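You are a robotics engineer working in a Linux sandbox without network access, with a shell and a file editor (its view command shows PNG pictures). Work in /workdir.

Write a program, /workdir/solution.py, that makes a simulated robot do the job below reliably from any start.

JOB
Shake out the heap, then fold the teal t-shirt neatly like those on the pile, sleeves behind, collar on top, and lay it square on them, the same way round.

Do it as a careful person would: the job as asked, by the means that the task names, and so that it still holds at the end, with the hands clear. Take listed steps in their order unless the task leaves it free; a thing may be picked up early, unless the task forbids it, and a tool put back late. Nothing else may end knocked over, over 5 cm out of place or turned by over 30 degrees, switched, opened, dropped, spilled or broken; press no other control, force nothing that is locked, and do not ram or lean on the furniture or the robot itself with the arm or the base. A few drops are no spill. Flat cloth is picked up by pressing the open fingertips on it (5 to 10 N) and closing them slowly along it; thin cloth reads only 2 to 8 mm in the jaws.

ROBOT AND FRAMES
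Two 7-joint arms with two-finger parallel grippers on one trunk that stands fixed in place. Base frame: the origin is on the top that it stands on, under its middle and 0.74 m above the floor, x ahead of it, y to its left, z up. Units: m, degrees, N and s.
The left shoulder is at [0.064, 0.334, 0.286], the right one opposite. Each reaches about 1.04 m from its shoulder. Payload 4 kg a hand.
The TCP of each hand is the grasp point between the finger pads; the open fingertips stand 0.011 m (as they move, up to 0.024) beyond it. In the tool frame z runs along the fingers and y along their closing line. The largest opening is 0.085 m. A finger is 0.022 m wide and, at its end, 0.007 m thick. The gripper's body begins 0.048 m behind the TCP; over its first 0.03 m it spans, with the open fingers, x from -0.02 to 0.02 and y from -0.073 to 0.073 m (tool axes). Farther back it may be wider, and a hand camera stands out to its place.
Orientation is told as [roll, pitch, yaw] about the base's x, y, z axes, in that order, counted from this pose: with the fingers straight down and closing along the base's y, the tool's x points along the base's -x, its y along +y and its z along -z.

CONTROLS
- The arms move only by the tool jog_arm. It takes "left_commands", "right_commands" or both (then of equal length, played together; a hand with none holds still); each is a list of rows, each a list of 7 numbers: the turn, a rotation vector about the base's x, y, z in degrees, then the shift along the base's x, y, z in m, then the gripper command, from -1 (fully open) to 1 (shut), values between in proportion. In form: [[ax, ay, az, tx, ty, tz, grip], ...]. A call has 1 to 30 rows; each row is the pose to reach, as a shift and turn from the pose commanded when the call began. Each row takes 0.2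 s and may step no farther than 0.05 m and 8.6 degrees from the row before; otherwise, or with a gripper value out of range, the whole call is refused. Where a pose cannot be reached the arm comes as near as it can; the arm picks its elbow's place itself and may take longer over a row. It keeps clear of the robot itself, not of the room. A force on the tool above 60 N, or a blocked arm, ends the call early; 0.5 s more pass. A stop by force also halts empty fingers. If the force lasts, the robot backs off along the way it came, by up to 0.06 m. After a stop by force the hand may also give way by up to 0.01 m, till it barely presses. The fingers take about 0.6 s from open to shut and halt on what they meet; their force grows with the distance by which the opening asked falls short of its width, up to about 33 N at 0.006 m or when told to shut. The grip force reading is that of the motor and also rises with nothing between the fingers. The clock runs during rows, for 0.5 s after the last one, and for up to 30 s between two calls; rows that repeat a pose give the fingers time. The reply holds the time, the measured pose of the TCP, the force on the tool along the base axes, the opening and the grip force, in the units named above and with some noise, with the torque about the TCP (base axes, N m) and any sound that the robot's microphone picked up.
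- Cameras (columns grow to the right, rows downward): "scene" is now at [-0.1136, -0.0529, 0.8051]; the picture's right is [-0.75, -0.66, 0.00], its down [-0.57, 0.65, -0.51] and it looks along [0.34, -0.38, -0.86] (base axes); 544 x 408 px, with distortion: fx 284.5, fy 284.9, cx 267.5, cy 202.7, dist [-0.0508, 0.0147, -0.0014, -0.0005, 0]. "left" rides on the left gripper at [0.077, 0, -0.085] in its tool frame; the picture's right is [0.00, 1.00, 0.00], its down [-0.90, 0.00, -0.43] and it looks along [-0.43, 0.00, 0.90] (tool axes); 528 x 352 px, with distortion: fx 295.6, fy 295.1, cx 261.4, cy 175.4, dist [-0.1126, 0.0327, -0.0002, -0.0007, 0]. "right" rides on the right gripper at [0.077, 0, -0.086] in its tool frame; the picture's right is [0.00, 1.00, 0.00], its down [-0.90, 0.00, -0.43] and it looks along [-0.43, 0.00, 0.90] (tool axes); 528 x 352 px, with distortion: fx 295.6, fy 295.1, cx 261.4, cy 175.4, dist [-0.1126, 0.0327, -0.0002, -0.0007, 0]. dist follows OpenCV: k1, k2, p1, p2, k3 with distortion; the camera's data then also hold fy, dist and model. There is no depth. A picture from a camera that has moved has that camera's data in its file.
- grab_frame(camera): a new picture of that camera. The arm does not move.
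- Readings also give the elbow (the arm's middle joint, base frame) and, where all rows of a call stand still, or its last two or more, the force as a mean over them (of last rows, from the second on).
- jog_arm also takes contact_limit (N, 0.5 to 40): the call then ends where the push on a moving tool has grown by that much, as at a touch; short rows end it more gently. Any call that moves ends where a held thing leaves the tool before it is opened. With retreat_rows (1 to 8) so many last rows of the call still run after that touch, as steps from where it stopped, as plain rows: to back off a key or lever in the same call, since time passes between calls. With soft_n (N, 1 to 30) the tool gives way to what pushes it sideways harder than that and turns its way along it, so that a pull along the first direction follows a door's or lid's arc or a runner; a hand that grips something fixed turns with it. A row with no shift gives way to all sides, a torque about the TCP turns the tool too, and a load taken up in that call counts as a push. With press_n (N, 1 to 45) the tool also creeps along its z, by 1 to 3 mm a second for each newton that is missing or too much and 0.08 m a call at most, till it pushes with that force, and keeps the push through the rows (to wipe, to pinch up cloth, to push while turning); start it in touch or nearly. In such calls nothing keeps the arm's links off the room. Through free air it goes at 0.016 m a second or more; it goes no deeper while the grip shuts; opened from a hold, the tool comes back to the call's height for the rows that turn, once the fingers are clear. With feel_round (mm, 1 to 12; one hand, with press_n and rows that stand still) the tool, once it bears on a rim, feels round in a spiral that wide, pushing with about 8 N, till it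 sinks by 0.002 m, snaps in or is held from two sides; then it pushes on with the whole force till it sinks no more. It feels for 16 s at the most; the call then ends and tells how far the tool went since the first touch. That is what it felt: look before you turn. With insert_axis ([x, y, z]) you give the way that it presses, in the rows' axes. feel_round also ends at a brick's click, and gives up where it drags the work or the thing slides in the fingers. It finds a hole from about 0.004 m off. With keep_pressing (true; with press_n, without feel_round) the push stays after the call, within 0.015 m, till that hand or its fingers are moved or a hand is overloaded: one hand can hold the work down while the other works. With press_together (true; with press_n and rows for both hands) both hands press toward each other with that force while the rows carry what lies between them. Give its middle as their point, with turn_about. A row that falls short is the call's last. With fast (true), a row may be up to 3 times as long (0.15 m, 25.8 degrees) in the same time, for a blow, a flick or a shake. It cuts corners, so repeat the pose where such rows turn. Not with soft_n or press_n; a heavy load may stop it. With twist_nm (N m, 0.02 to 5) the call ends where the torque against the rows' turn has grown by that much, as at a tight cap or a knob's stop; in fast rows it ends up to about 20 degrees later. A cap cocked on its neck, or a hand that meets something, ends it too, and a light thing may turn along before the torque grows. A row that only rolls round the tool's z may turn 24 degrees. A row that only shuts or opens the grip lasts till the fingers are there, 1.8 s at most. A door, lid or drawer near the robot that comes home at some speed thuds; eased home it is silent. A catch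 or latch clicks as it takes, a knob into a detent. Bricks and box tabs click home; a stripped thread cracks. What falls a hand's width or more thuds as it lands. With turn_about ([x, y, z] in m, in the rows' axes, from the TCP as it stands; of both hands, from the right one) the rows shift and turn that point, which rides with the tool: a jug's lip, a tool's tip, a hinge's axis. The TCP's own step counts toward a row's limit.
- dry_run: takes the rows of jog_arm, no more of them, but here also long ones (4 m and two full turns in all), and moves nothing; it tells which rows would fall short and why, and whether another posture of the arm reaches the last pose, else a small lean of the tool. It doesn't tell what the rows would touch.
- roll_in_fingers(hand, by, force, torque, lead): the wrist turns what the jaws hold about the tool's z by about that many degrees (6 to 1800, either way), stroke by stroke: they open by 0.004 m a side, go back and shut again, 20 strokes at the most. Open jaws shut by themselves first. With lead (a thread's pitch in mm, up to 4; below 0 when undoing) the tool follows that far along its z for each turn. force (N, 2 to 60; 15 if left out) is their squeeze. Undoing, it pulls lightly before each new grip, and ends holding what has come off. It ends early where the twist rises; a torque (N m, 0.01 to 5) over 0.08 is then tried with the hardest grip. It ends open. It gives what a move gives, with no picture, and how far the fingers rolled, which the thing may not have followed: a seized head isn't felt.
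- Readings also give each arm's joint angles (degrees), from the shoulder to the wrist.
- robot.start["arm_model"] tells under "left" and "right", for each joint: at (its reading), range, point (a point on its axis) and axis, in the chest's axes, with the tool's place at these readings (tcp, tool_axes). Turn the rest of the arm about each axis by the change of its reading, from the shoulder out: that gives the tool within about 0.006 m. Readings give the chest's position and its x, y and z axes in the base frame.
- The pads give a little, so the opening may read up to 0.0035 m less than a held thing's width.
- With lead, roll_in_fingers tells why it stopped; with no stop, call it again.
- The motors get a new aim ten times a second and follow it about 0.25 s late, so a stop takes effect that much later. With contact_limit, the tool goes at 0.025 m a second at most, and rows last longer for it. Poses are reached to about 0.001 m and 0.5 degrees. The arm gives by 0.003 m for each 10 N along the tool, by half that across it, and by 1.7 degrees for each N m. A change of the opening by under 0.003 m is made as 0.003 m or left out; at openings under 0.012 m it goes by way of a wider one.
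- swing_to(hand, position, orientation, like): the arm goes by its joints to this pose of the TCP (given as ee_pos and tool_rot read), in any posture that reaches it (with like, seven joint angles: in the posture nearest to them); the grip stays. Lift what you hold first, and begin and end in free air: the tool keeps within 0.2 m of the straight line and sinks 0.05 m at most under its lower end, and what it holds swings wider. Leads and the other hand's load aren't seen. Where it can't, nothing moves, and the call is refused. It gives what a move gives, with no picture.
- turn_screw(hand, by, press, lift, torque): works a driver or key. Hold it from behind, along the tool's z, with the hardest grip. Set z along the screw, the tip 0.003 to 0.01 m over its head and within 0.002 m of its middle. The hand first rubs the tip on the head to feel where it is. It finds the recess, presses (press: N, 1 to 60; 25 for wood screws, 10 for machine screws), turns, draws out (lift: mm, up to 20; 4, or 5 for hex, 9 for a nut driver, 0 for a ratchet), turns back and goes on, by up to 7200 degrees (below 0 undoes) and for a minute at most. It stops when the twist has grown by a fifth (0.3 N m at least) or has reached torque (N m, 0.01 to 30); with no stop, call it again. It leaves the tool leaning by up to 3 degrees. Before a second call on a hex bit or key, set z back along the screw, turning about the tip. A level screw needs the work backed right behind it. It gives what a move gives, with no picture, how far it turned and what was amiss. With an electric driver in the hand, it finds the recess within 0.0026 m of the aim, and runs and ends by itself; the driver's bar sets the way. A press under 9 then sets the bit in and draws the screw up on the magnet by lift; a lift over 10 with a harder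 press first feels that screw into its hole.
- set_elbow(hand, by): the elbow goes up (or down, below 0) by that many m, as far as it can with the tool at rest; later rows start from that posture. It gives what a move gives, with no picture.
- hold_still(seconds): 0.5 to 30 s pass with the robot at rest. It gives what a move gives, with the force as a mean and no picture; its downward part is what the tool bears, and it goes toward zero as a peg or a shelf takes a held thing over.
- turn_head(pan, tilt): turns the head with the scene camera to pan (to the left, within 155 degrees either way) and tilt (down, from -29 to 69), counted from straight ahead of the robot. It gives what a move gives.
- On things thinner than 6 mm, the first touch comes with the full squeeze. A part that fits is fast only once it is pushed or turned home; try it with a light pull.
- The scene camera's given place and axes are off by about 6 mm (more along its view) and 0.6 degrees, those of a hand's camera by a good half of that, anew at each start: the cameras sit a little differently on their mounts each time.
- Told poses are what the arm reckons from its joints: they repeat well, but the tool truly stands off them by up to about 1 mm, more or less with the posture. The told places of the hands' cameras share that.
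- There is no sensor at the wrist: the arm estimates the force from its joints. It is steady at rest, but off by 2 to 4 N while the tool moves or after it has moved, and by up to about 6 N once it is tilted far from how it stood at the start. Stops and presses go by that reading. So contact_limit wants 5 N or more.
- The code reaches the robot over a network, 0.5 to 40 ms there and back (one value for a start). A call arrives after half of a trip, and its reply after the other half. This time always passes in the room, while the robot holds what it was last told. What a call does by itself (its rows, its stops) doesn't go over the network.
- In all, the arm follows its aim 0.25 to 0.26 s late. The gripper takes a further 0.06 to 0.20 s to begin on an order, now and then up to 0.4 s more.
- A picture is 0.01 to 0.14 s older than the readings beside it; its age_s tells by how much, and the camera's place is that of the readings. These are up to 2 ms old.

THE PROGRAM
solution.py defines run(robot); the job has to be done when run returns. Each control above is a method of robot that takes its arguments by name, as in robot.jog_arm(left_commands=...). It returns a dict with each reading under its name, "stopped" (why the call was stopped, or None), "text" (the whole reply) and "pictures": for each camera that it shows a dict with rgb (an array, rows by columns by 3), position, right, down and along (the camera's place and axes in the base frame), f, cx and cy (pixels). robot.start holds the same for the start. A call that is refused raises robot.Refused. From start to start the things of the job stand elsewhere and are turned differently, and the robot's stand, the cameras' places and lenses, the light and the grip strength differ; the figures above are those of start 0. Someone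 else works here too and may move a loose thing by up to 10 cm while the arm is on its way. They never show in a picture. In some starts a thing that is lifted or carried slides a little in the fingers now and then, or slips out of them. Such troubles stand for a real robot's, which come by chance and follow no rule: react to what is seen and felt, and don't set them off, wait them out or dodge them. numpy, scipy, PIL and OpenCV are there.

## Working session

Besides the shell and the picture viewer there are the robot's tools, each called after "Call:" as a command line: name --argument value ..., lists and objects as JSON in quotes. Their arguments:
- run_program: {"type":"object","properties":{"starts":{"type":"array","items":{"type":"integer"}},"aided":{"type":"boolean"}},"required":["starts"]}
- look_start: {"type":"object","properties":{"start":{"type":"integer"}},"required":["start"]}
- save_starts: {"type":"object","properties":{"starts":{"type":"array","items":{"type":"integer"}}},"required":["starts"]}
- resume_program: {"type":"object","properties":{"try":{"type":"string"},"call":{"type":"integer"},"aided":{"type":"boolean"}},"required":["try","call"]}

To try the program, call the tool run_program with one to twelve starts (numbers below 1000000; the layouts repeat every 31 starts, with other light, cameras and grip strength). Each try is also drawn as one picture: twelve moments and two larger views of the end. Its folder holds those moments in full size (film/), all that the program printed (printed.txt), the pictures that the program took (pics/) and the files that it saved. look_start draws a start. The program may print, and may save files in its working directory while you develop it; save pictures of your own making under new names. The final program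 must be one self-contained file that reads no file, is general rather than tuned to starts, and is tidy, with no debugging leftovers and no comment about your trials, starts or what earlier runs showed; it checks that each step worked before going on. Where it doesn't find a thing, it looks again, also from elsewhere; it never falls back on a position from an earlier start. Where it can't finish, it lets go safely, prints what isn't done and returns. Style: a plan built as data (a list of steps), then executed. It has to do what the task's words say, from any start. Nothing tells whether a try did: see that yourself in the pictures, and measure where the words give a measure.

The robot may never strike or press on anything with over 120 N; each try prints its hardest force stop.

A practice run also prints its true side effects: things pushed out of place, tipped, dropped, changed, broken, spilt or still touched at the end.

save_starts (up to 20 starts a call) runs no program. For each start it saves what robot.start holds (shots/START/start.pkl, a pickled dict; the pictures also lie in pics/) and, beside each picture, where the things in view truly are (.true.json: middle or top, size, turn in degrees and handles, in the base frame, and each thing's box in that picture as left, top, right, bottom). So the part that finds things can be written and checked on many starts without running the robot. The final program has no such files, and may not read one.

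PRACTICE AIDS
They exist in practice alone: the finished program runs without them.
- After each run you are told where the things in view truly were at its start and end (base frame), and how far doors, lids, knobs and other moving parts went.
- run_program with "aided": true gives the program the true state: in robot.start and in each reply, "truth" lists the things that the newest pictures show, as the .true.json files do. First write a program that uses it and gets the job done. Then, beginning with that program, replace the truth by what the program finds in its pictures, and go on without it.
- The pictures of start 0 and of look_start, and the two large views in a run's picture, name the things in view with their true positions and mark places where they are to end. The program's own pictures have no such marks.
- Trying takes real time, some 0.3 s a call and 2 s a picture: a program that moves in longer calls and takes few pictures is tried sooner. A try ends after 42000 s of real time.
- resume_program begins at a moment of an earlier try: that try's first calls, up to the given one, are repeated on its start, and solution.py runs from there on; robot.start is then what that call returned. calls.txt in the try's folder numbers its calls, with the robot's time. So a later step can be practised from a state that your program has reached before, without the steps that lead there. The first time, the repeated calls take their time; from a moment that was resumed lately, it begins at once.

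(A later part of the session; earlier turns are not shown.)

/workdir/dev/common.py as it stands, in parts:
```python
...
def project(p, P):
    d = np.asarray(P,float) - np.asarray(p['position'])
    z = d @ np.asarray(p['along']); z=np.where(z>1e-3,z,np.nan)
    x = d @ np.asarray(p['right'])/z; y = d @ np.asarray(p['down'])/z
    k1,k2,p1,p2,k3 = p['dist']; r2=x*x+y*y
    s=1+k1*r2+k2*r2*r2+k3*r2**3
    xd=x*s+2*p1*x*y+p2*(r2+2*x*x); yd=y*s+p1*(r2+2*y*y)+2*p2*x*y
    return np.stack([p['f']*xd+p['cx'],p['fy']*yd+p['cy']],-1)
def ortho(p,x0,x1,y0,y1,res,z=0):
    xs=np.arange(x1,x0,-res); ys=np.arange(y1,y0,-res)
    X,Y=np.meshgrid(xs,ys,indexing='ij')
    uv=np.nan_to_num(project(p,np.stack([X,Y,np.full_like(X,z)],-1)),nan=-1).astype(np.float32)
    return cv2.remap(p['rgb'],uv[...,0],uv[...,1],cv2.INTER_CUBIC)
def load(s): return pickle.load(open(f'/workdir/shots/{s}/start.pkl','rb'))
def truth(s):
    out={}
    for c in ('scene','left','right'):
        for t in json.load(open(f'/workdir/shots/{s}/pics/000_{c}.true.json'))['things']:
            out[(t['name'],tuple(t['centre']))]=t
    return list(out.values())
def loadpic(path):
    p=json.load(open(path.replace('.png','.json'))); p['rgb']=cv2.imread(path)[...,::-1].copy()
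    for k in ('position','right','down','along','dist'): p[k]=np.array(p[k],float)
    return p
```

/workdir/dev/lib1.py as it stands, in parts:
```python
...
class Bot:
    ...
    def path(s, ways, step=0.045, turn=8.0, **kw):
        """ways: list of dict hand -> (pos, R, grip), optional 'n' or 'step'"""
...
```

```bash
cd /workdir; cat dev/common.py; cat dev/e5.py; cat dev/e6.py; cat dev/tab.py; cat dev/kin.py; cat dev/ids.py; cat dev/mont.py
```

```text
import numpy as np, cv2, pickle, json
def project(p, P):
    d = np.asarray(P,float) - np.asarray(p['position'])
    z = d @ np.asarray(p['along']); z=np.where(z>1e-3,z,np.nan)
    x = d @ np.asarray(p['right'])/z; y = d @ np.asarray(p['down'])/z
    k1,k2,p1,p2,k3 = p['dist']; r2=x*x+y*y
    s=1+k1*r2+k2*r2*r2+k3*r2**3
    xd=x*s+2*p1*x*y+p2*(r2+2*x*x); yd=y*s+p1*(r2+2*y*y)+2*p2*x*y
    return np.stack([p['f']*xd+p['cx'],p['fy']*yd+p['cy']],-1)
def ortho(p,x0,x1,y0,y1,res,z=0):
    xs=np.arange(x1,x0,-res); ys=np.arange(y1,y0,-res)
    X,Y=np.meshgrid(xs,ys,indexing='ij')
    uv=np.nan_to_num(project(p,np.stack([X,Y,np.full_like(X,z)],-1)),nan=-1).astype(np.float32)
    return cv2.remap(p['rgb'],uv[...,0],uv[...,1],cv2.INTER_CUBIC)
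def load(s): return pickle.load(open(f'/workdir/shots/{s}/start.pkl','rb'))
def truth(s):
    out={}
    for c in ('scene','left','right'):
        for t in json.load(open(f'/workdir/shots/{s}/pics/000_{c}.true.json'))['things']:
            out[(t['name'],tuple(t['centre']))]=t
    return list(out.values())
def loadpic(path):
    p=json.load(open(path.replace('.png','.json'))); p['rgb']=cv2.imread(path)[...,::-1].copy()
    for k in ('position','right','down','along','dist'): p[k]=np.array(p[k],float)
    return p
Y=np.array([0,1.0,0])
def pair(c,d,z,ax=Y): return dict(left=(v3(c,z)+ax*d/2,),right=(v3(c,z)-ax*d/2,))
def stretch(b,c,z,dmax):
    b.path([pair(c,dmax,z)],contact_limit=5); b.show('taut')
    return np.linalg.norm(b.pos('left')-b.pos('right'))
def grab_pair(b,ql,qr,cl,cr,D,above,z=0.41,C=(0.45,0.1)):
    w=pair(C,D,z); g={}
    for h,q,c,e in (('left',ql,cl,Y),('right',qr,cr,-Y)):
        F=side(h,[(v3(q,0.03),camdir(c)),(w[h][0],camdir(e)),(w[h][0]*[0.4,1,0.1],camdir(e))])
        g[h]=(q,camdir(c)@F); w[h]+=(camdir(e)@F,)
    pinch(b,g,above=above)
    b.path([dict(left=(v3(ql,0.13),),right=(v3(qr,0.13),)),w])
def release(b):
    b.path([dict(left=(None,None,gcmd(0.035)),right=(None,None,gcmd(0.035))),dict(left=(b.pos('left')+[0,0.0,0.1],),right=(b.pos('right')+[0,-0.0,0.1],)),dict(left=([0.42,0.45,0.25],),right=([0.42,-0.25,0.25],))])
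    return b.look('released')
def main(b):
    s=which(b.r); k=[5,12,22,27,24,17].index(s); log('start',s)
    sh=b.shirt(); oc=np.array(sh['own_corners']); c=np.array(sh['centre'])
    d=unit(v3(oc[3]-oc[2]))
    b.call('turn_head',pan=8,tilt=58)
    q2=oc[2]+0.018*unit(v3(c-oc[2])); q3=oc[3]+0.008*unit(v3(c-oc[3]))
    C=np.array([0.45,0.13])
    grab_pair(b,q3,q2,d,-d,0.34,0.16,z=0.38,C=C)
    D=stretch(b,C,0.38,0.5)-0.01; b.look('hang')
    if k%2:
        b.path([dict(pair(C+[x,0],D,z)) for x,z in ((0.05,0.40),(-0.06,0.34),(0.05,0.40),(-0.06,0.34),(0,0.37))],step=0.149,fast=True); b.look('shaken')
    x1=0.27
    b.path([pair([x1+0.33,0.13],D,0.30),pair([x1+0.12,0.13],D,0.12),pair([x1,0.13],D,0.04)],step=0.04)
    sh=release(b); oc=np.array(sh['own_corners'])
    hl,hr=(oc[0],oc[1]) if oc[0][1]>oc[1][1] else (oc[1],oc[0])
    ax=unit(v3(hl-hr)); n=np.array([-ax[1],ax[0],0]); n*=np.sign(n@(np.array(sh['centre'])-hl))
    ql=hl+0.018*unit(n-ax); qr=hr+0.018*unit(n+ax); C=np.array([0.42,0.1])
    if k in (0,1,2): grab_pair(b,ql,qr,ax-n,-ax-n,0.23,0.08,z=0.44,C=C)
    else: grab_pair(b,ql+0.005*(n-ax),qr+0.005*(n+ax),ax,-ax,0.22,0.08,z=0.44,C=C)
    D=stretch(b,C,0.44,0.4)-0.005; b.look('hang2')
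    if k%2:
        b.path([dict(pair(C+[x,0],D,z)) for x,z in ((0.04,0.44),(-0.07,0.42),(0.04,0.44),(-0.07,0.42),(0,0.44))],step=0.149,fast=True); b.look('shaken')
    if k%3==0:
        x1=0.17
        b.path([pair([x1+0.37,0.10],D,0.37),pair([x1+0.10,0.10],D,0.11),pair([x1,0.10],D,0.035)],step=0.04)
    else:
        x1=0.60
        b.path([pair([x1-0.42,0.10],D,0.44),dict(pair([x1-0.42,0.10],D,0.42),n=2),pair([x1-0.10,0.10],D,0.11),pair([x1,0.10],D,0.035)],step=0.04)
    release(b)
    b.move(right=([0.4,-0.4,0.25],),left=([0.40,0.08,0.36],about([1,0,0],20*np.sign(-b.rot('left')[1,0]*-1))@b.rot('left'),-1)); b.pic('left'); b.show('end')
X=np.array([1.0,0,0]); Y=np.array([0,1.0,0])
def best(h,q,c,more=()):
    R=camdir(c); return R@side(h,[(v3(q,0.03),R)]+[(v3(m,0.03),R) for m in more])
def fold(b,h,end,height,zend=0.036,away=None):
    p=b.pos(h); e=v3(end,zend); ws=[]
    for a in np.radians([30,60,90,120,150,180]):
        t=(1-np.cos(a))/2; q=p+(e-p)*t+Z*height*np.sin(a); ws.append({h:(q,)})
    ws+=[{h:(None,None,gcmd(0.035))},{h:(e+Z*0.07,)}]
    if away is not None: ws.append({h:(away,)})
    b.path(ws)
def main(b):
    b.call('turn_head',pan=10,tilt=60); yc=0.1
    b.move(left=([0.45,0.3,0.2],down(-90) if b.rot('left')[1,0]>0 else down(90)))
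    ql=np.array([0.605,yc+0.15]); qr=np.array([0.600,yc-0.15])
    b.move(right=([0.55,-0.1,0.15],))
    pinch(b,dict(left=(ql,best('left',ql,X)),right=(qr,best('right',qr,X))),style='T',above=0.08)
    fold(b,'right',[0.6,yc-0.03],0.045,away=[0.45,-0.15,0.15]); b.pic('left')
    fold(b,'left',[0.605,yc+0.03],0.045,away=[0.45,0.36,0.2]); b.look('hem flaps')
    ql=np.array([0.30,yc+0.165]); qr=np.array([0.30,yc-0.165])
    pinch(b,dict(left=(ql,about(Y,10)@best('left',ql,X)),right=(qr,best('right',qr,X))),style='T',above=0.08)
    fold(b,'right',[0.3,yc-0.02],0.06,away=[0.4,-0.25,0.15]); b.look('one')
    fold(b,'left',[0.3,yc+0.02],0.06,away=[0.42,0.40,0.2]); b.look('sleeve flaps')
    b.move(left=([0.42,0.13,0.3],about(Y,20*np.sign(b.rot('left')[0,0])*-1)@camdir(X*np.sign(b.rot('left')[0,0])),-1)); b.pic('left')
from common import *
from scipy import ndimage as ndi
RES=0.004; N=275
def plan(p,th):
    a=np.array([np.cos(th),np.sin(th),0]); b=np.array([-a[1],a[0],0]); t=(np.arange(2*N)-N)*RES
    uv=np.nan_to_num(project(p,t[:,None,None]*a+t[None,:,None]*b),nan=-9).astype(np.float32)
    im=cv2.remap(p['rgb'],uv[...,0],uv[...,1],cv2.INTER_LINEAR)
    H,W=p['rgb'].shape[:2]
    seen=(uv[...,0]>2)&(uv[...,0]<W-3)&(uv[...,1]>2)&(uv[...,1]<H-3)
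    return im,seen
def table(p):
    def fit(th):
        im,seen=plan(p,th); f=np.log(cv2.GaussianBlur(im.astype(np.float32),(0,0),1.0)+6)
        gr=f[...,1]-f[...,0]; gb=f[...,1]-f[...,2]
        yellow=gb+1.5*gr
        teal=ndi.binary_opening((gr>0.45)&seen,iterations=3)
        ring=ndi.binary_dilation(teal,iterations=14)&~ndi.binary_dilation(teal,iterations=4)&seen
        wood=np.median(gb[ring&(gb>np.percentile(gb[ring],60))])
        woody=(gb>wood-0.22)&(gr<0.12)&seen
        valid=seen&(gr<0.15)
        E=[]
        for k in (0,1):
            for sg in (1,-1):
                inn=lambda A,n:np.roll(A,sg*n,k); out=lambda A,n:np.roll(A,-sg*n,k)
                step=(inn(yellow,2)+inn(yellow,4)-out(yellow,2)-out(yellow,4))/2
                e=np.clip(step,-0.12,0.12)*(inn(woody,2)&inn(woody,4)&out(valid,2)&out(valid,4)&(out(gb,3)>wood*0.33))
                E.append(e if k==0 else e.T)
        idx=np.argwhere(teal); idx=idx[np.abs(idx-np.median(idx,0)).max(1)<90]
        lo0=np.minimum(np.percentile(idx,3,axis=0),N-15).astype(int); hi0=np.maximum(np.percentile(idx,97,axis=0)-5,N+15).astype(int)
        lo=np.maximum(lo0-40,0); hi=hi0+20; got=np.zeros(4)
        for it in range(3):
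            for k in (0,1):
                o=1-k
                ph=E[2*k][:,lo[o]:hi[o]].sum(1); pl=E[2*k+1][:,lo[o]:hi[o]].sum(1)
                hi[k]=hi0[k]+np.argmax(ph[hi0[k]:-6]); lo[k]=6+np.argmax(pl[6:lo0[k]])
                got[2*k]=ph[hi[k]]; got[2*k+1]=pl[lo[k]]
        return np.sort(got)[-3:].sum(),th,(lo-N)*RES,(hi-N)*RES,got
    best=max((fit(t) for t in np.radians(np.arange(-44,46,2))),key=lambda r:r[0])
    return max((fit(t) for t in best[1]+np.radians(np.arange(-1.5,1.6,0.5))),key=lambda r:r[0])
if __name__=='__main__':
    import time
    tiles=[]; out={}
    for s in range(31):
        p=load(s)['pictures']['scene']; im=ortho(p,-0.4,1,-1,1,0.005); t=time.time()
        sc,th,lo,hi,got=table(p); out[s]=(th,lo,hi)
        print(s,round(np.degrees(th),1),lo.round(3),hi.round(3),got.round(0),end=' | ')
        a=np.array([np.cos(th),np.sin(th)]); b=np.array([-a[1],a[0]])
        P=np.array([u*a+v*b for u,v in ((lo[0],lo[1]),(hi[0],lo[1]),(hi[0],hi[1]),(lo[0],hi[1]))])
        v=im[...,::-1].copy()
        cv2.polylines(v,[np.stack([(1-P[:,1])/0.005,(1-P[:,0])/0.005],1).astype(np.int32)],True,(0,0,255),1)
        cv2.putText(v,str(s),(5,25),0,0.8,(0,0,255),2); tiles.append(cv2.resize(v,None,fx=0.6,fy=0.6,interpolation=cv2.INTER_AREA))
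    print(time.time()-t)
    pickle.dump(out,open('tables.pkl','wb'))
    tiles+=[tiles[0]*0]*5
    cv2.imwrite('../pics/v.png',np.vstack([np.hstack(tiles[r*6:r*6+6]) for r in range(6)]))
SHOULDER={'left':np.array([0.06,0.33,0.286]),'right':np.array([0.06,-0.33,0.286])}
UPPER,FORE,WRIST=0.421,0.314,0.3095
def posture(h,pos,R):
    """elbow-up posture: wrist distance, wrist bend, roll (deg), elbow, wrist"""
    S=SHOULDER[h]; W=np.asarray(pos)-WRIST*R[:,2]; d=np.linalg.norm(W-S); u=(W-S)/d
    dd=min(d,UPPER+FORE-1e-3); a=(UPPER**2-FORE**2+dd*dd)/(2*dd); n=unit(Z-u*u[2])
    E=S+a*u+np.sqrt(max(UPPER**2-a*a,0))*n; f=unit(W-E)
    bend=np.degrees(np.arccos(np.clip(f@R[:,2],-1,1)))
    roll=np.degrees(np.arctan2(f@R[:,1],f@R[:,0]))
    return d,bend,(-roll if h=='left' else roll),E,W
IDS={0: [0.46, -0.03, 0.37, 0.42, -0.62, 0.26], 1: [0.38, 0.52, 0.32, 0.38, 0.03, 0.34], 2: [0.43, 0.33, 0.31, 0.46, -0.06, 0.29], 3: [0.41, 0.47, 0.35, 0.38, 0.01, 0.36], 4: [0.49, 0.44, 0.34, 0.37, -0.05, 0.34], 5: [0.42, 0.19, 0.32, 0.43, -0.17, 0.28], 6: [0.41, 0.48, 0.33, 0.38, 0.02, 0.31], 7: [0.42, 0.19, 0.29, 0.43, -0.16, 0.36], 8: [0.49, 0.23, 0.29, 0.44, -0.14, 0.27], 9: [0.41, 0.21, 0.34, 0.44, -0.13, 0.31], 10: [0.4, 0.23, 0.29, 0.43, -0.15, 0.27], 11: [0.44, 0.44, 0.36, 0.38, -0.0, 0.34], 12: [0.42, 0.18, 0.31, 0.36, -0.1, 0.36], 13: [0.48, 0.25, 0.29, 0.36, -0.1, 0.37], 14: [0.44, 0.65, 0.28, 0.37, 0.03, 0.33], 15: [0.46, -0.05, 0.37, 0.36, -0.51, 0.37], 16: [0.41, 0.54, 0.32, 0.38, 0.03, 0.31], 17: [0.41, 0.21, 0.28, 0.5, -0.22, 0.27], 18: [0.48, 0.46, 0.29, 0.38, 0.01, 0.29], 19: [0.37, -0.07, 0.33, 0.37, -0.45, 0.34], 20: [0.5, 0.2, 0.29, 0.36, -0.1, 0.35], 21: [0.42, 0.34, 0.31, 0.37, -0.08, 0.32], 22: [0.41, 0.21, 0.35, 0.43, -0.15, 0.31], 23: [0.47, 0.27, 0.34, 0.36, -0.11,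 0.36], 24: [0.43, 0.17, 0.36, 0.44, -0.15, 0.3], 25: [0.42, 0.18, 0.32, 0.42, -0.17, 0.37], 26: [0.41, 0.49, 0.3, 0.37, 0.04, 0.35], 27: [0.47, 0.27, 0.34, 0.5, -0.22, 0.3], 28: [0.46, -0.05, 0.37, 0.47, -0.59, 0.28], 29: [0.45, -0.08, 0.36, 0.42, -0.49, 0.27], 30: [0.45, -0.07, 0.37, 0.35, -0.51, 0.36]}
def which(robot):
    v=np.array(robot.start['left_ee_pos']+robot.start['right_ee_pos'])
    return min(IDS,key=lambda s:np.abs(np.array(IDS[s])-v).sum())
import sys, cv2, numpy as np, glob
def mont(files, cols, out, scale=1.0, crop=None):
    ims=[]
    for f in files:
        im=cv2.imread(f) if isinstance(f,str) else f
        if isinstance(f,str):
            if f.endswith('_left.png') or f.endswith('_right.png'): im=im[::-1,::-1].copy()
        if crop: im=im[crop[1]:crop[3],crop[0]:crop[2]]
        if scale!=1: im=cv2.resize(im,None,fx=scale,fy=scale,interpolation=cv2.INTER_AREA if scale<1 else cv2.INTER_CUBIC)
        im=np.ascontiguousarray(im)
        if isinstance(f,str):
            p=f.split('/'); cv2.putText(im,[q for q in p if 'start' in q][0].split('_')[-1][5:]+':'+p[-1][:-4] if 'start' in f else p[-1],(3,14),0,0.45,(0,0,255),1)
        ims.append(im)
    H=max(i.shape[0] for i in ims); W=max(i.shape[1] for i in ims)
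    rows=(len(ims)+cols-1)//cols; M=np.zeros((rows*H,cols*W,3),np.uint8)
    for k,i in enumerate(ims): M[k//cols*H:k//cols*H+i.shape[0],k%cols*W:k%cols*W+i.shape[1]]=i
    cv2.imwrite(out,M)
if __name__=='__main__':
    mont(sys.argv[3:],int(sys.argv[1]),'/workdir/pics/v.png',float(sys.argv[2]))
```

```bash
cd /workdir; ls runs; ls runs/010* ; ls runs/010*/pics; python3 - <<'E'
import json
for t in json.load(open('/workdir/shots/5/pics/000_scene.true.json'))['things']: print(t)
E
```

```text
002_start1
004_start8
005_start12
005_start22
005_start27
005_start5
006_start8
007_start10
007_start12
007_start13
007_start17
007_start20
007_start22
007_start24
007_start27
007_start5
007_start7
007_start8
007_start9
008_start10
008_start12
008_start13
008_start17
008_start20
008_start22
008_start24
008_start27
008_start5
008_start7
008_start8
008_start9
009_start12
009_start17
009_start22
009_start24
009_start27
009_start5
010_start24
calls.txt
film
film.png
log.txt
pics
printed.txt
solution.py
028_left.json
028_left.png
040_left.json
040_left.png
043_scene.json
043_scene.png
050_scene.json
050_scene.png
052_scene.json
052_scene.png
054_left.json
054_left.png
{'name': 'teal t-shirt', 'centre': [0.587, 0.054, 0.031], 'corners': [[0.551, -0.05, 0.002], [0.677, 0.098, 0.005], [0.627, 0.159, 0.004], [0.474, -0.008, 0.011]], 'top_z': 0.109, 'own_corners': [[0.573, 0.13, 0.001], [0.589, 0.059, 0.002], [0.491, -0.006, 0.001], [0.657, 0.114, 0.001]], 'lies_open': 0.21, 'neck': [0.571, -0.033, 0.005], 'box': [232, 176, 283, 224]}
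{'name': 'folded teal t-shirt', 'centre': [0.596, -0.239, 0.031], 'size': [0.189, 0.229, 0.021], 'yaw': 180.0, 'tilt': 0, 'foot_top_z': [0.021, 0.042], 'box': [302, 179, 360, 216]}
{'name': 'folded teal t-shirt', 'centre': [0.586, -0.238, 0.01], 'size': [0.189, 0.229, 0.021], 'yaw': 177.0, 'tilt': 0, 'foot_top_z': [-0.002, 0.022], 'box': [300, 186, 357, 222]}
```

View /workdir/start0/pics/000_scene.png

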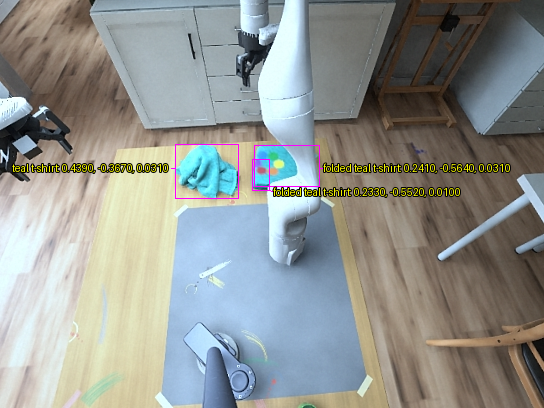

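```bash
cd /workdir; python3 dev/mont.py 3 1.0 runs/010_start24/pics/028_left.png runs/010_start24/pics/040_left.png runs/010_start24/pics/054_left.png runs/010_start24/pics/043_scene.png runs/010_start24/pics/050_scene.png runs/010_start24/pics/052_scene.png; cat runs/010_start24/log.txt | cut -c1-220; cat runs/010_start24/calls.txt | cut -c1-120 | tail -40
```

```text
gathered t 66.2 real 937 l: [0.606, 0.249, 0.026] F[-1.4, -2.5, 6.6] w0.012 g1.6 r: [0.6, -0.047, 0.027] F[0.2, 4.2, 6.0] w0.0131 g3.1
pinched t 71.9 real 1070 l: [0.606, 0.248, 0.026] F[-1.3, -2.8, 5.2] w0.0039 g5.9 r: [0.6, -0.047, 0.027] F[1.2, 4.2, 5.6] w0.0044 g4.3
hem flaps t 81.4 real 1212 l: [0.45, 0.361, 0.196] F[0.1, -1.7, 1.1] w0.0352 g0.2 r: [0.451, -0.153, 0.146] F[-0.9, 1.3, 0.7] w0.0352 g0.0
      own [[0.637, 0.125, 0.023], [0.626, 0.052, 0.032], [0.353, -0.052, 0.001], [0.358, 0.247, 0.009]] neck [0.223, 0.104, 0.002] top 0.036 open 0.69
gathered t 90.2 real 1365 l: [0.299, 0.264, 0.028] F[0.3, -1.3, 5.6] w0.014 g0.2 r: [0.299, -0.064, 0.026] F[0.9, 3.1, 6.6] w0.0145 g1.1
pinched t 95.9 real 1504 l: [0.299, 0.264, 0.027] F[0.3, -3.2, 4.5] w0.0032 g6.5 r: [0.3, -0.063, 0.026] F[1.5, 3.1, 6.8] w0.0037 g35.8
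one t 100.4 real 1568 l: [0.299, 0.265, 0.027] F[0.5, -2.1, 4.6] w0.0032 g6.1 r: [0.399, -0.252, 0.148] F[0.0, 0.9, -2.0] w0.0357 g0.1
      own [[0.633, 0.131, 0.024], [0.621, 0.093, 0.017], [0.349, 0.061, 0.023], [0.357, 0.256, 0.008]] neck [0.228, 0.114, 0.002] top 0.035 open 0.61
sleeve flaps t 105.5 real 1622 l: [0.419, 0.399, 0.2] F[-0.6, -0.5, 0.5] w0.0347 g0.1 r: [0.399, -0.252, 0.148] F[0.0, 1.2, -2.0] w0.0357 g0.1
      own [[0.625, 0.12, 0.021], [0.621, 0.093, 0.017], [0.349, 0.061, 0.023], [0.316, 0.17, 0.02]] neck [0.224, 0.109, 0.002] top 0.035 open 0.5
1 1.1 s turn_head
2 4.5 s jog_arm
3 10.3 s jog_arm
4 16.4 s jog_arm
5 19.7 s jog_arm
6 22.1 s jog_arm
7 22.1 s grab_frame
8 26.5 s jog_arm
9 29.3 s jog_arm
10 29.4 s grab_frame
11 31.7 s jog_arm
12 34.0 s jog_arm
13 36.9 s jog_arm
14 39.5 s jog_arm
15 39.6 s grab_frame
16 45.2 s jog_arm
17 49.1 s jog_arm
18 49.1 s grab_frame
19 52.2 s jog_arm
20 52.2 s grab_frame
21 53.3 s turn_head
22 56.0 s jog_arm
23 58.8 s jog_arm
24 61.6 s jog_arm
25 64.3 s jog_arm
26 66.2 s jog_arm
27 71.9 s jog_arm
28 76.7 s jog_arm
29 76.7 s grab_frame
30 81.4 s jog_arm
31 81.4 s grab_frame
32 84.1 s jog_arm
33 90.2 s jog_arm
34 95.9 s jog_arm
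35 100.4 s jog_arm
36 100.4 s grab_frame
37 105.5 s jog_arm
38 105.5 s grab_frame
39 108.2 s jog_arm
40 108.2 s grab_frame
```

View /workdir/pics/v.png

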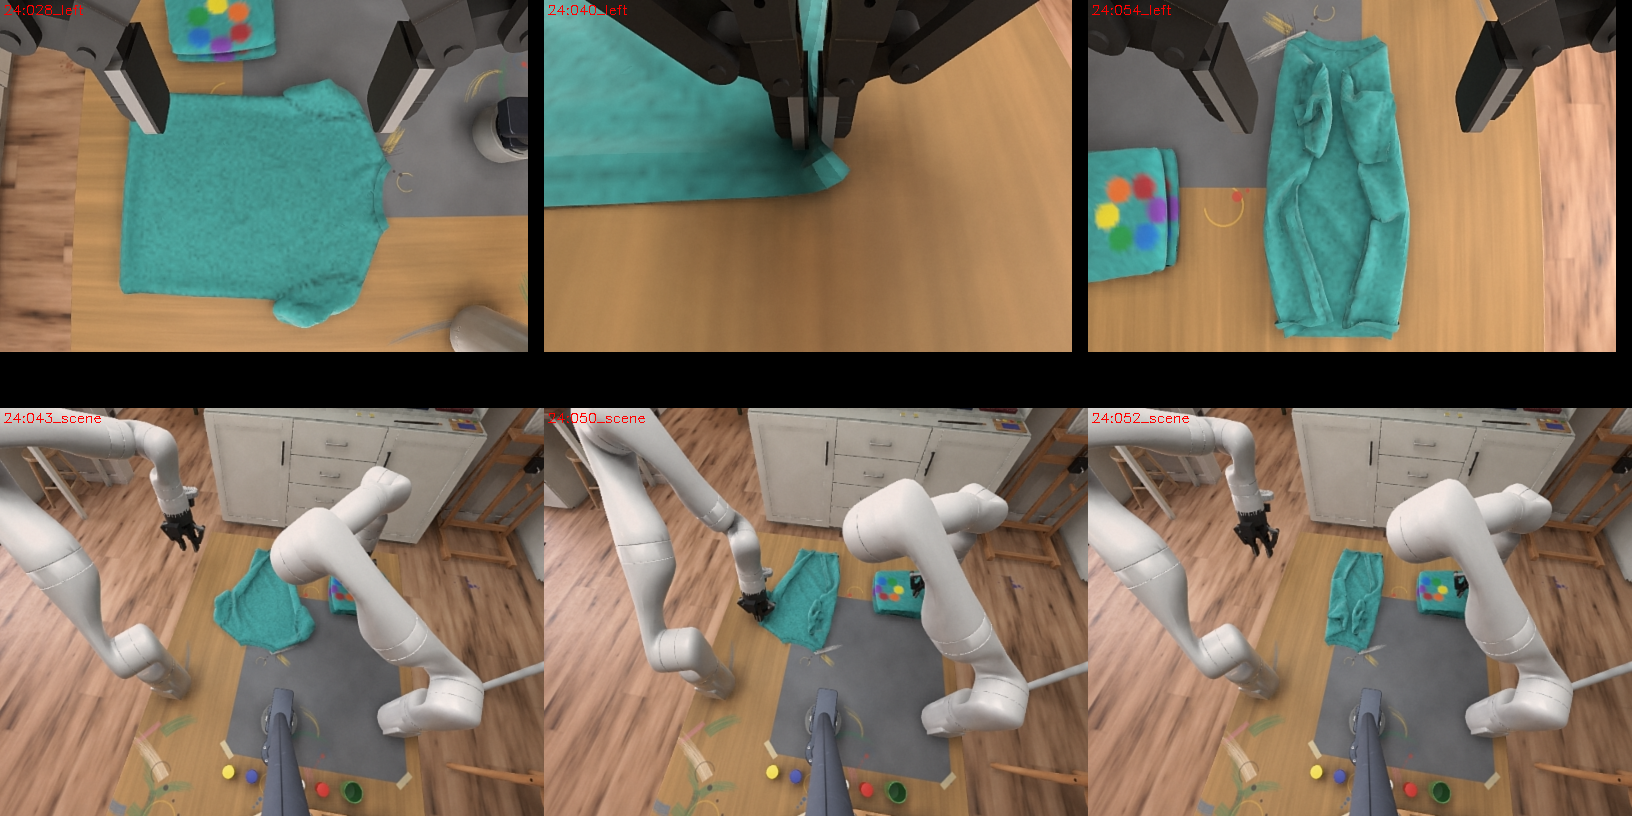

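```bash
cd /workdir/dev; cat > maps.py <<'E'
from common import *
T=pickle.load(open('tables.pkl','rb'))
tiles=[]
import sys
S=[int(a) for a in sys.argv[1:]]
for s in S:
    p=load(s)['pictures']['scene']; res=0.003; x1,y1=0.85,0.75
    im=ortho(p,-0.35,x1,-0.8,y1,res)[...,::-1].copy()
    px=lambda P:np.stack([(y1-np.asarray(P)[...,1])/res,(x1-np.asarray(P)[...,0])/res],-1).astype(np.int32)
    th,lo,hi=T[s]; a=np.array([np.cos(th),np.sin(th)]); b=np.array([-a[1],a[0]])
    P=np.array([u*a+v*b for u,v in ((lo[0],lo[1]),(hi[0],lo[1]),(hi[0],hi[1]),(lo[0],hi[1]))])
    cv2.polylines(im,[px(P)],True,(0,0,255),1)
    for c,r in (((0,0),.055),((.06,.33),.05),((.06,-.33),.05)): cv2.circle(im,tuple(px(c).tolist()),int(r/res),(255,0,0),2)
    for t in truth(s):
        if 'folded' in t['name']:
            y=np.radians(t['yaw']); u=np.array([np.cos(y),np.sin(y)]); v=np.array([-u[1],u[0]]); c=np.array(t['centre'][:2])
            cv2.polylines(im,[px([c+i*u*.0945+j*v*.1145 for i,j in((1,1),(1,-1),(-1,-1),(-1,1))])],True,(0,255,255),1)
            if t['centre'][2]>0.02: cv2.arrowedLine(im,tuple(px(c).tolist()),tuple(px(c+v*.11).tolist()),(0,0,0),2); print(s,'pile',c,round(t['yaw']+90)%360,'th',round(np.degrees(th)),lo.round(2),hi.round(2))
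        elif t['name']!='teal t-shirt': print('   ',t['name'],t['centre'])
    cv2.putText(im,str(s),(5,25),0,0.8,(0,0,255),2); tiles.append(im)
while len(tiles)%3: tiles.append(tiles[0]*0)
cv2.imwrite('../pics/v.png',np.vstack([np.hstack(tiles[r*3:r*3+3]) for r in range(len(tiles)//3)]))
E
python3 maps.py 1 2 4 21 0 19 14 5 13 | grep -v '^    '
```

```text
1 pile [ 0.359 -0.109] 313 th -44 [-0.3  -0.18] [0.49 0.42]
2 pile [ 0.382 -0.15 ] 312 th 46 [-0.16 -0.56] [0.36 0.25]
4 pile [ 0.4  -0.13] 322 th -45 [-0.26 -0.5 ] [0.54 0.36]
21 pile [ 0.397 -0.119] 326 th 45 [-0.18 -0.54] [0.37 0.24]
0 pile [ 0.241 -0.564] 218 th -44 [-0.12 -0.4 ] [0.71 0.38]
19 pile [ 0.223 -0.47 ] 221 th 45 [-0.34 -0.66] [0.46 0.15]
14 pile [0.476 0.387] 359 th 0 [-0.15 -0.29] [0.64 0.57]
5 pile [ 0.596 -0.239] 270 th 0 [-0.06 -0.41] [0.74 0.4 ]
13 pile [ 0.578 -0.238] 271 th 0 [-0.09 -0.38] [0.72 0.42]
```

View /workdir/pics/v.png

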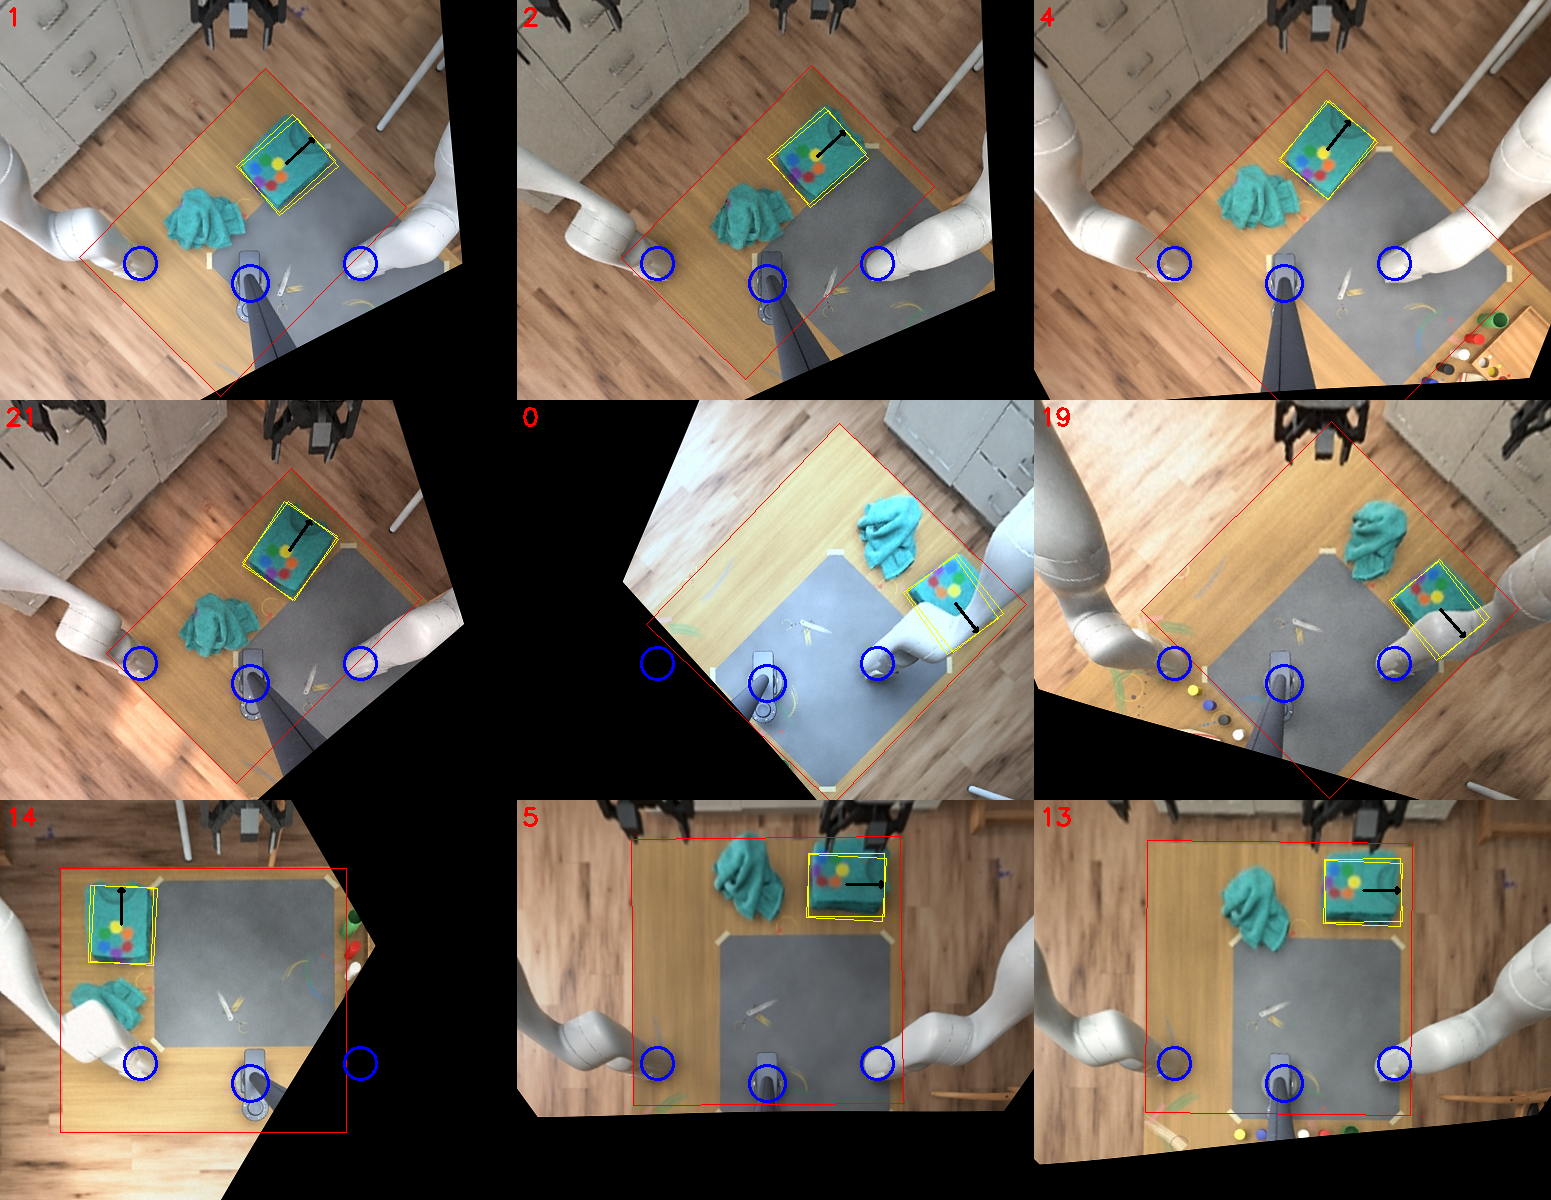

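```bash
cd /workdir; cat runs/006_start8/printed.txt | cut -c1-330 | head -40; ls runs/006_start8; python3 - <<'E'
import pickle
d=pickle.load(open('/workdir/shots/1/start.pkl','rb'))
print(d.keys()); 
for j in d['arm_model']['left']['joints'] if 'joints' in d['arm_model']['left'] else [d['arm_model']['left']]: print(j)
print({k:v for k,v in d['arm_model']['left'].items() if k!='joints'})
E
```

```text
   short left 0.019 time_s: 10.8
left_ee_pos: [0.433, 0.1202, 0.3412]
left_tool_rot: [0.1, -33.2, -179.9]
left_contact_force: [-1.2, -0.6, 1.6]
left_moment: [0.05, -0.44, -0.47]
left_width: 0.0429
left_gripper_force: 0.0
calls.txt
film
film.png
log.txt
pics
printed.txt
solution.py
dict_keys(['stopped', 'text', 'time_s', 'left_ee_pos', 'left_tool_rot', 'left_contact_force', 'left_moment', 'left_width', 'left_gripper_force', 'left_joint angles', 'left_elbow', 'right_ee_pos', 'right_tool_rot', 'right_contact_force', 'right_moment', 'right_width', 'right_gripper_force', 'right_joint angles', 'right_elbow', 'chest position', 'chest axes', 'head pan, tilt', 'pictures', 'arm_model'])
{'at': [-8.22, 8.99, 27.41, 95.53, -4.25, 76.45, -143.67], 'range': [[-175.0, 175.0], [-126.0, 126.0], [-175.0, 175.0], [2.0, 145.0], [-175.0, 175.0], [-117.0, 117.0], [-175.0, 175.0]], 'point': [[0.06, 0.33, -0.1283], [0.0592, 0.3353, 0.0], [0.0909, 0.3463, 0.2078], [0.1271, 0.3459, 0.4152], [0.2941, 0.4607, 0.3661], [0.3771, 0.5216, 0.3414], [0.3774, 0.5216, 0.1739]], 'axis': [[0.0, 0.0, -1.0], [-0.143, 0.9897, 0.0], [0.1547, 0.0224, 0.9877], [-0.5769, 0.8136, 0.072], [0.7834, 0.5761, -0.2333], [-0.5925, 0.8056, -0.0001], [0.0009, 0.0006, -1.0]], 'slides': [False, False, False, False, False, False, False], 'tcp': [0.3775, 0.5217, 0.0319], 'tool_axes': [[-1.0, 0.0, -0.0009], [0.0, 1.0, 0.0006], [0.0009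, 0.0006, -1.0]]}
{'at': [-8.22, 8.99, 27.41, 95.53, -4.25, 76.45, -143.67], 'range': [[-175.0, 175.0], [-126.0, 126.0], [-175.0, 175.0], [2.0, 145.0], [-175.0, 175.0], [-117.0, 117.0], [-175.0, 175.0]], 'point': [[0.06, 0.33, -0.1283], [0.0592, 0.3353, 0.0], [0.0909, 0.3463, 0.2078], [0.1271, 0.3459, 0.4152], [0.2941, 0.4607, 0.3661], [0.3771, 0.5216, 0.3414], [0.3774, 0.5216, 0.1739]], 'axis': [[0.0, 0.0, -1.0], [-0.143, 0.9897, 0.0], [0.1547, 0.0224, 0.9877], [-0.5769, 0.8136, 0.072], [0.7834, 0.5761, -0.2333], [-0.5925, 0.8056, -0.0001], [0.0009, 0.0006, -1.0]], 'slides': [False, False, False, False, False, False, False], 'tcp': [0.3775, 0.5217, 0.0319], 'tool_axes': [[-1.0, 0.0, -0.0009], [0.0, 1.0, 0.0006], [0.0009, 0.0006, -1.0]]}
```

```bash
cd /workdir; ls runs/002_start1 runs/002_start1/film runs/009_start24/film
```

```text
runs/002_start1:
pics

runs/009_start24/film:
00_0s.png
01_10s.png
02_16s.png
03_22s.png
04_22s.png
05_29s.png
06_29s.png
07_37s.png
08_40s.png
09_45s.png
10_49s.png
11_52s.pngls: cannot access 'runs/002_start1/film': No such file or directory
```

```bash
cd /workdir; cat runs/006_start8/log.txt | cut -c1-300 | head -50; sed -n 1,200p runs/006_start8/solution.py | tail -32
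```

```text
{'left': [0.4, 0.1, 0.25]} 0.06 every row is in reach
dict_keys(['stopped', 'text', 'every row is in reach', 'pictures'])
{'left': [0.4, 0.09, 0.2], 'right': [0.4, -0.09, 0.2]} 0.08 every row is in reach
{'left': [0.4, 0.08, 0.2], 'right': [0.4, -0.08, 0.2]} 0.08 every row is in reach
{'left': [0.4, 0.07, 0.2], 'right': [0.4, -0.07, 0.2]} 0.07 every row is in reach
{'left': [0.4, 0.06, 0.2], 'right': [0.4, -0.06, 0.2]} 0.07 every row is in reach
{'left': [0.4, 0.05, 0.2], 'right': [0.4, -0.05, 0.2]} 0.07 every row is in reach
{'left': [0.4, 0.09, 0.2], 'right': [0.4, -0.09, 0.2]} 0.10 every row is in reach
{'left': [0.4, 0.07, 0.2], 'right': [0.4, -0.07, 0.2]} 0.10 every row is in reach
{'left': [0.4, 0.05, 0.2], 'right': [0.4, -0.05, 0.2]} 0.10 every row is in reach
{'left': [0.2, 0.0, 0.03]} 0.07 every row is in reach
{'left': [0.2, 0.0, 0.03]} 0.07 every row is in reach
{'left': [0.2, 0.0, 0.45]} 0.07 every row is in reach
{'left': [0.15, 0.0, 0.03]} 0.06 every row is in reach
{'left': [0.15, 0.0, 0.03]} 0.07 every row is in reach
{'left': [0.15, 0.0, 0.45]} 0.07 every row is in reach
{'left': [0.1, 0.0, 0.03]} 0.23 left hand would fall short: row 1 (row 1: the arm would meet the robot's body; short by 0.009 m and 0.0 degrees; no clear posture reaches the last pose from here; it does with the tool turned by [-15.0, 0.0, 0.0] degrees about the base axes)
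{'left': [0.1, 0.0, 0.03]} 0.08 every row is in reach
{'left': [0.1, 0.0, 0.45]} 0.08 every row is in reach
{'left': [0.05, 0.0, 0.03]} 0.27 left hand would fall short: row 1 (row 1: the arm would meet the robot's body; short by 0.059 m and 0.0 degrees; no clear posture reaches the last pose from here)
{'left': [0.05, 0.0, 0.03]} 0.29 left hand would fall short: row 1 (row 1: the arm would meet the robot's body; short by 0.05 m and 10.0 degrees; no clear posture reaches the last pose from here)
{'left': [0.05, 0.0, 0.45]} 0.08 every row is in reach
{'left': [0.35, 0.33, 0.03]} 0.08 every row is in reach
{'left': [0.35, 0.2, 0.03]} 0.06 every row is in reach
{'left': [0.3, 0.33, 0.03]} 0.07 every row is in reach
{'left': [0.3, 0.2, 0.03]} 0.06 every row is in reach
{'left': [0.25, 0.33, 0.03]} 0.19 left hand would fall short: row 1 (row 1: joint 4 at its end (1 is at the shoulder); short by 0.053 m and 0.0 degrees; no clear posture reaches the last pose from here; it does with the tool turned by [-11.0, 11.0, 0.0] degrees about the base axes)
{'left': [0.25, 0.2, 0.03]} 0.07 every row is in reach
{'left': [0.2, 0.33, 0.03]} 0.20 left hand would fall short: row 1 (row 1: joint 4 at its end (1 is at the shoulder); short by 0.097 m and 0.0 degrees; no clear posture reaches the last pose from here; it does with the tool turned by [-21.0, 21.0, 0.0] degrees about the base axes)
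{'left': [0.2, 0.2, 0.03]} 0.17 left hand would fall short: row 1 (row 1: joint 4 at its end (1 is at the shoulder); short by 0.05 m and 0.0 degrees; no clear posture reaches the last pose from here; it does with the tool turned by [0.0, 15.0, 0.0] degrees about the base axes)
{'left': [0.3, -0.2, 0.03], 'right': [0.5, -0.5, 0.25]} 0.10 every row is in reach
{'left': [0.25, 0.0, 0.03], 'right': [0.55, 0.0, 0.03]} 0.27 right hand would fall short: row 1 (row 1: joint 7 at its end (1 is at the shoulder); short by 0.051 m and 14.0 degrees; another posture of the arm reaches the last pose)
{'left': [0.25, 0.2, 0.03], 'right': [0.55, 0.2, 0.03]} 0.11 every row is in reach
{'left': [0.55, 0.2, 0.03], 'right': [0.25, 0.2, 0.03]} 0.10 every row is in reach
time_s: 4.6
left_ee_pos: [0.5007, 0.2995, 0.2998]
left_tool_rot: [-0.2, 0.2, 90.1]
left_contact_force: [-1.5, -0.5, 1.8]
left_moment: [0.05, -0.22, -0.13]
left_width: 0.0429
left_gripper_force: 0.1
left_joint angles: [-14.8, 21.1, -26.8, 84.3, 9.5, 76.6, 77.3]
left_elbow: [0.2021, 0.3739, 0.6789]
right_ee_pos: [0.5005, -0.2996, 0.3002]
right_tool_rot: [-0.3, 0.1, -89.8]
right_contact_force: [0.4, 1.4, 0.5]
right_moment: [-0.24, 0.15, 0.09]
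right_width: 0.0429
right_gripper_force: 0.0
right_joint angles: [-6.7, 20.0, -14.9, 84.0, 5.0, 76.9, 81.7]
    def dry(**g):
        cmd={}
        for h,(q,R) in g.items():
            cmd[h+'_commands']=[[*np.degrees(Rot.from_matrix(R @ b.rot(h).T).as_rotvec()).tolist(), *(np.array(q) - b.pos(h)).tolist(), 0.0]]
        t=time.time()
        try: o=robot.dry_run(**cmd); txt=o['text']
        except robot.Refused as e: txt='REFUSED '+str(e); o={}
        print({h:v[0] for h,v in g.items()},'%.2f'%(time.time()-t),txt,file=f); return o
    b.move(left=([0.4,0.2,0.25],down(0),0),right=([0.4,-0.2,0.25],down(0),0))
    o=dry(left=([0.4,0.1,0.25],down(0))); print(o.keys(),file=f)
    for d in (0.09,0.08,0.07,0.06,0.05):
        dry(left=([0.4,d,0.2],down(0)),right=([0.4,-d,0.2],down(0)))
    for d in (0.09,0.07,0.05):
        dry(left=([0.4,d,0.2],down(-90)),right=([0.4,-d,0.2],down(90)))
    for x in (0.2,0.15,0.1,0.05):
        dry(left=([x,0.0,0.03],down(0)))
        dry(left=([x,0.0,0.03],down(-90)))
        dry(left=([x,0.0,0.45],down(-90)))
    for x in (0.35,0.3,0.25,0.2):
        dry(left=([x,0.33,0.03],down(0)))
        dry(left=([x,0.2,0.03],down(0)))
    dry(left=([0.3,-0.2,0.03],down(0)),right=([0.5,-0.5,0.25],down(0)))
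    dry(left=([0.25,0.0,0.03],down(-90)),right=([0.55,0.0,0.03],down(90)))
    dry(left=([0.25,0.2,0.03],down(0)),right=([0.55,0.2,0.03],down(0)))
    dry(left=([0.55,0.2,0.03],down(0)),right=([0.25,0.2,0.03],down(0)))
    b.move(left=([0.5,0.3,0.3],down(90),0),right=([0.5,-0.3,0.3],down(-90),0)); print(b.last['text'],file=f)
    b.call('turn_head',pan=0,tilt=69); b.pic('scene')
    b.move(left=([0.35,0.12,0.3],down(180),0),right=([0.5,-0.3,0.3],down(-90),0)); print(b.last['text'],file=f)
    b.pic('left')
    b.move(left=([0.45,0.12,0.35],Rot.from_euler('z',180,degrees=True).as_matrix()@rpy(0,-40,0),0)); print(b.last['text'],file=f)
    b.pic('left')
    f.close()
```

View /workdir/runs/009_start24/film.png

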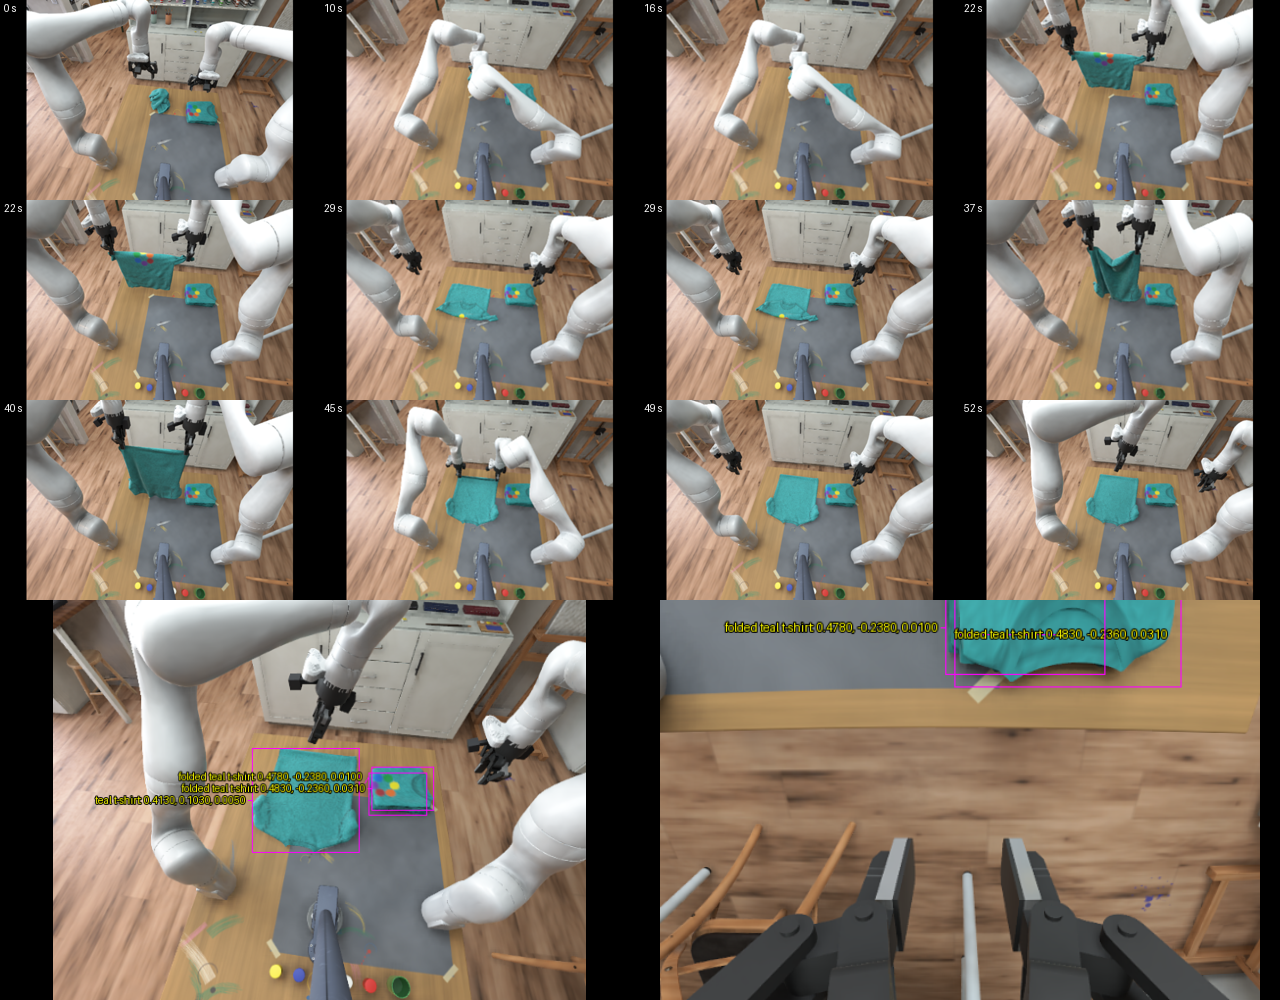

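```bash
cd /workdir; ls runs/006_start8/pics; python3 - <<'E'
import sys; sys.path.insert(0,'dev')
from common import *
import glob
out=[]
for f in sorted(glob.glob('runs/006_start8/pics/*.png'))[-3:]+['runs/010_start24/pics/028_left.png']:
    p=loadpic(f); im=cv2.resize(p['rgb'][...,::-1],None,fx=1.4,fy=1.4); print(f,p['position'],p['along'])
    for c,r in (((0,0),.055),((.06,.33),.046),((.06,-.33),.046)):
        for z,col in ((0,(0,0,255)),(0.1,(0,255,0)),(0.2,(255,0,0))):
            t=np.linspace(0,6.3,40); uv=project(p,np.stack([c[0]+r*np.cos(t),c[1]+r*np.sin(t),z+0*t],1))*1.4
            if np.isfinite(uv).all() and np.abs(uv).max()<1500: cv2.polylines(im,[uv.astype(np.int32)],True,col,1)
    out.append(cv2.copyMakeBorder(im,0,580-im.shape[0],0,770-im.shape[1],0))
cv2.imwrite('pics/v.png',np.vstack([np.hstack(out[:2]),np.hstack(out[2:])]))
E
```

```text
000_left.json
000_left.png
000_right.json
000_right.png
000_scene.json
000_scene.png
038_scene.json
038_scene.png
040_left.json
040_left.png
042_left.json
042_left.png
runs/006_start8/pics/038_scene.png [-1.020e-01  1.000e-04  7.945e-01] [ 3.624e-01  3.000e-04 -9.320e-01]
runs/006_start8/pics/040_left.png [0.428  0.1185 0.3866] [-0.431  -0.0032 -0.9024]
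runs/006_start8/pics/042_left.png [0.5462 0.1195 0.3709] [-0.8538 -0.0021 -0.5208]
runs/010_start24/pics/028_left.png [0.4006 0.124  0.4681] [-0.001  -0.098  -0.9952]
```

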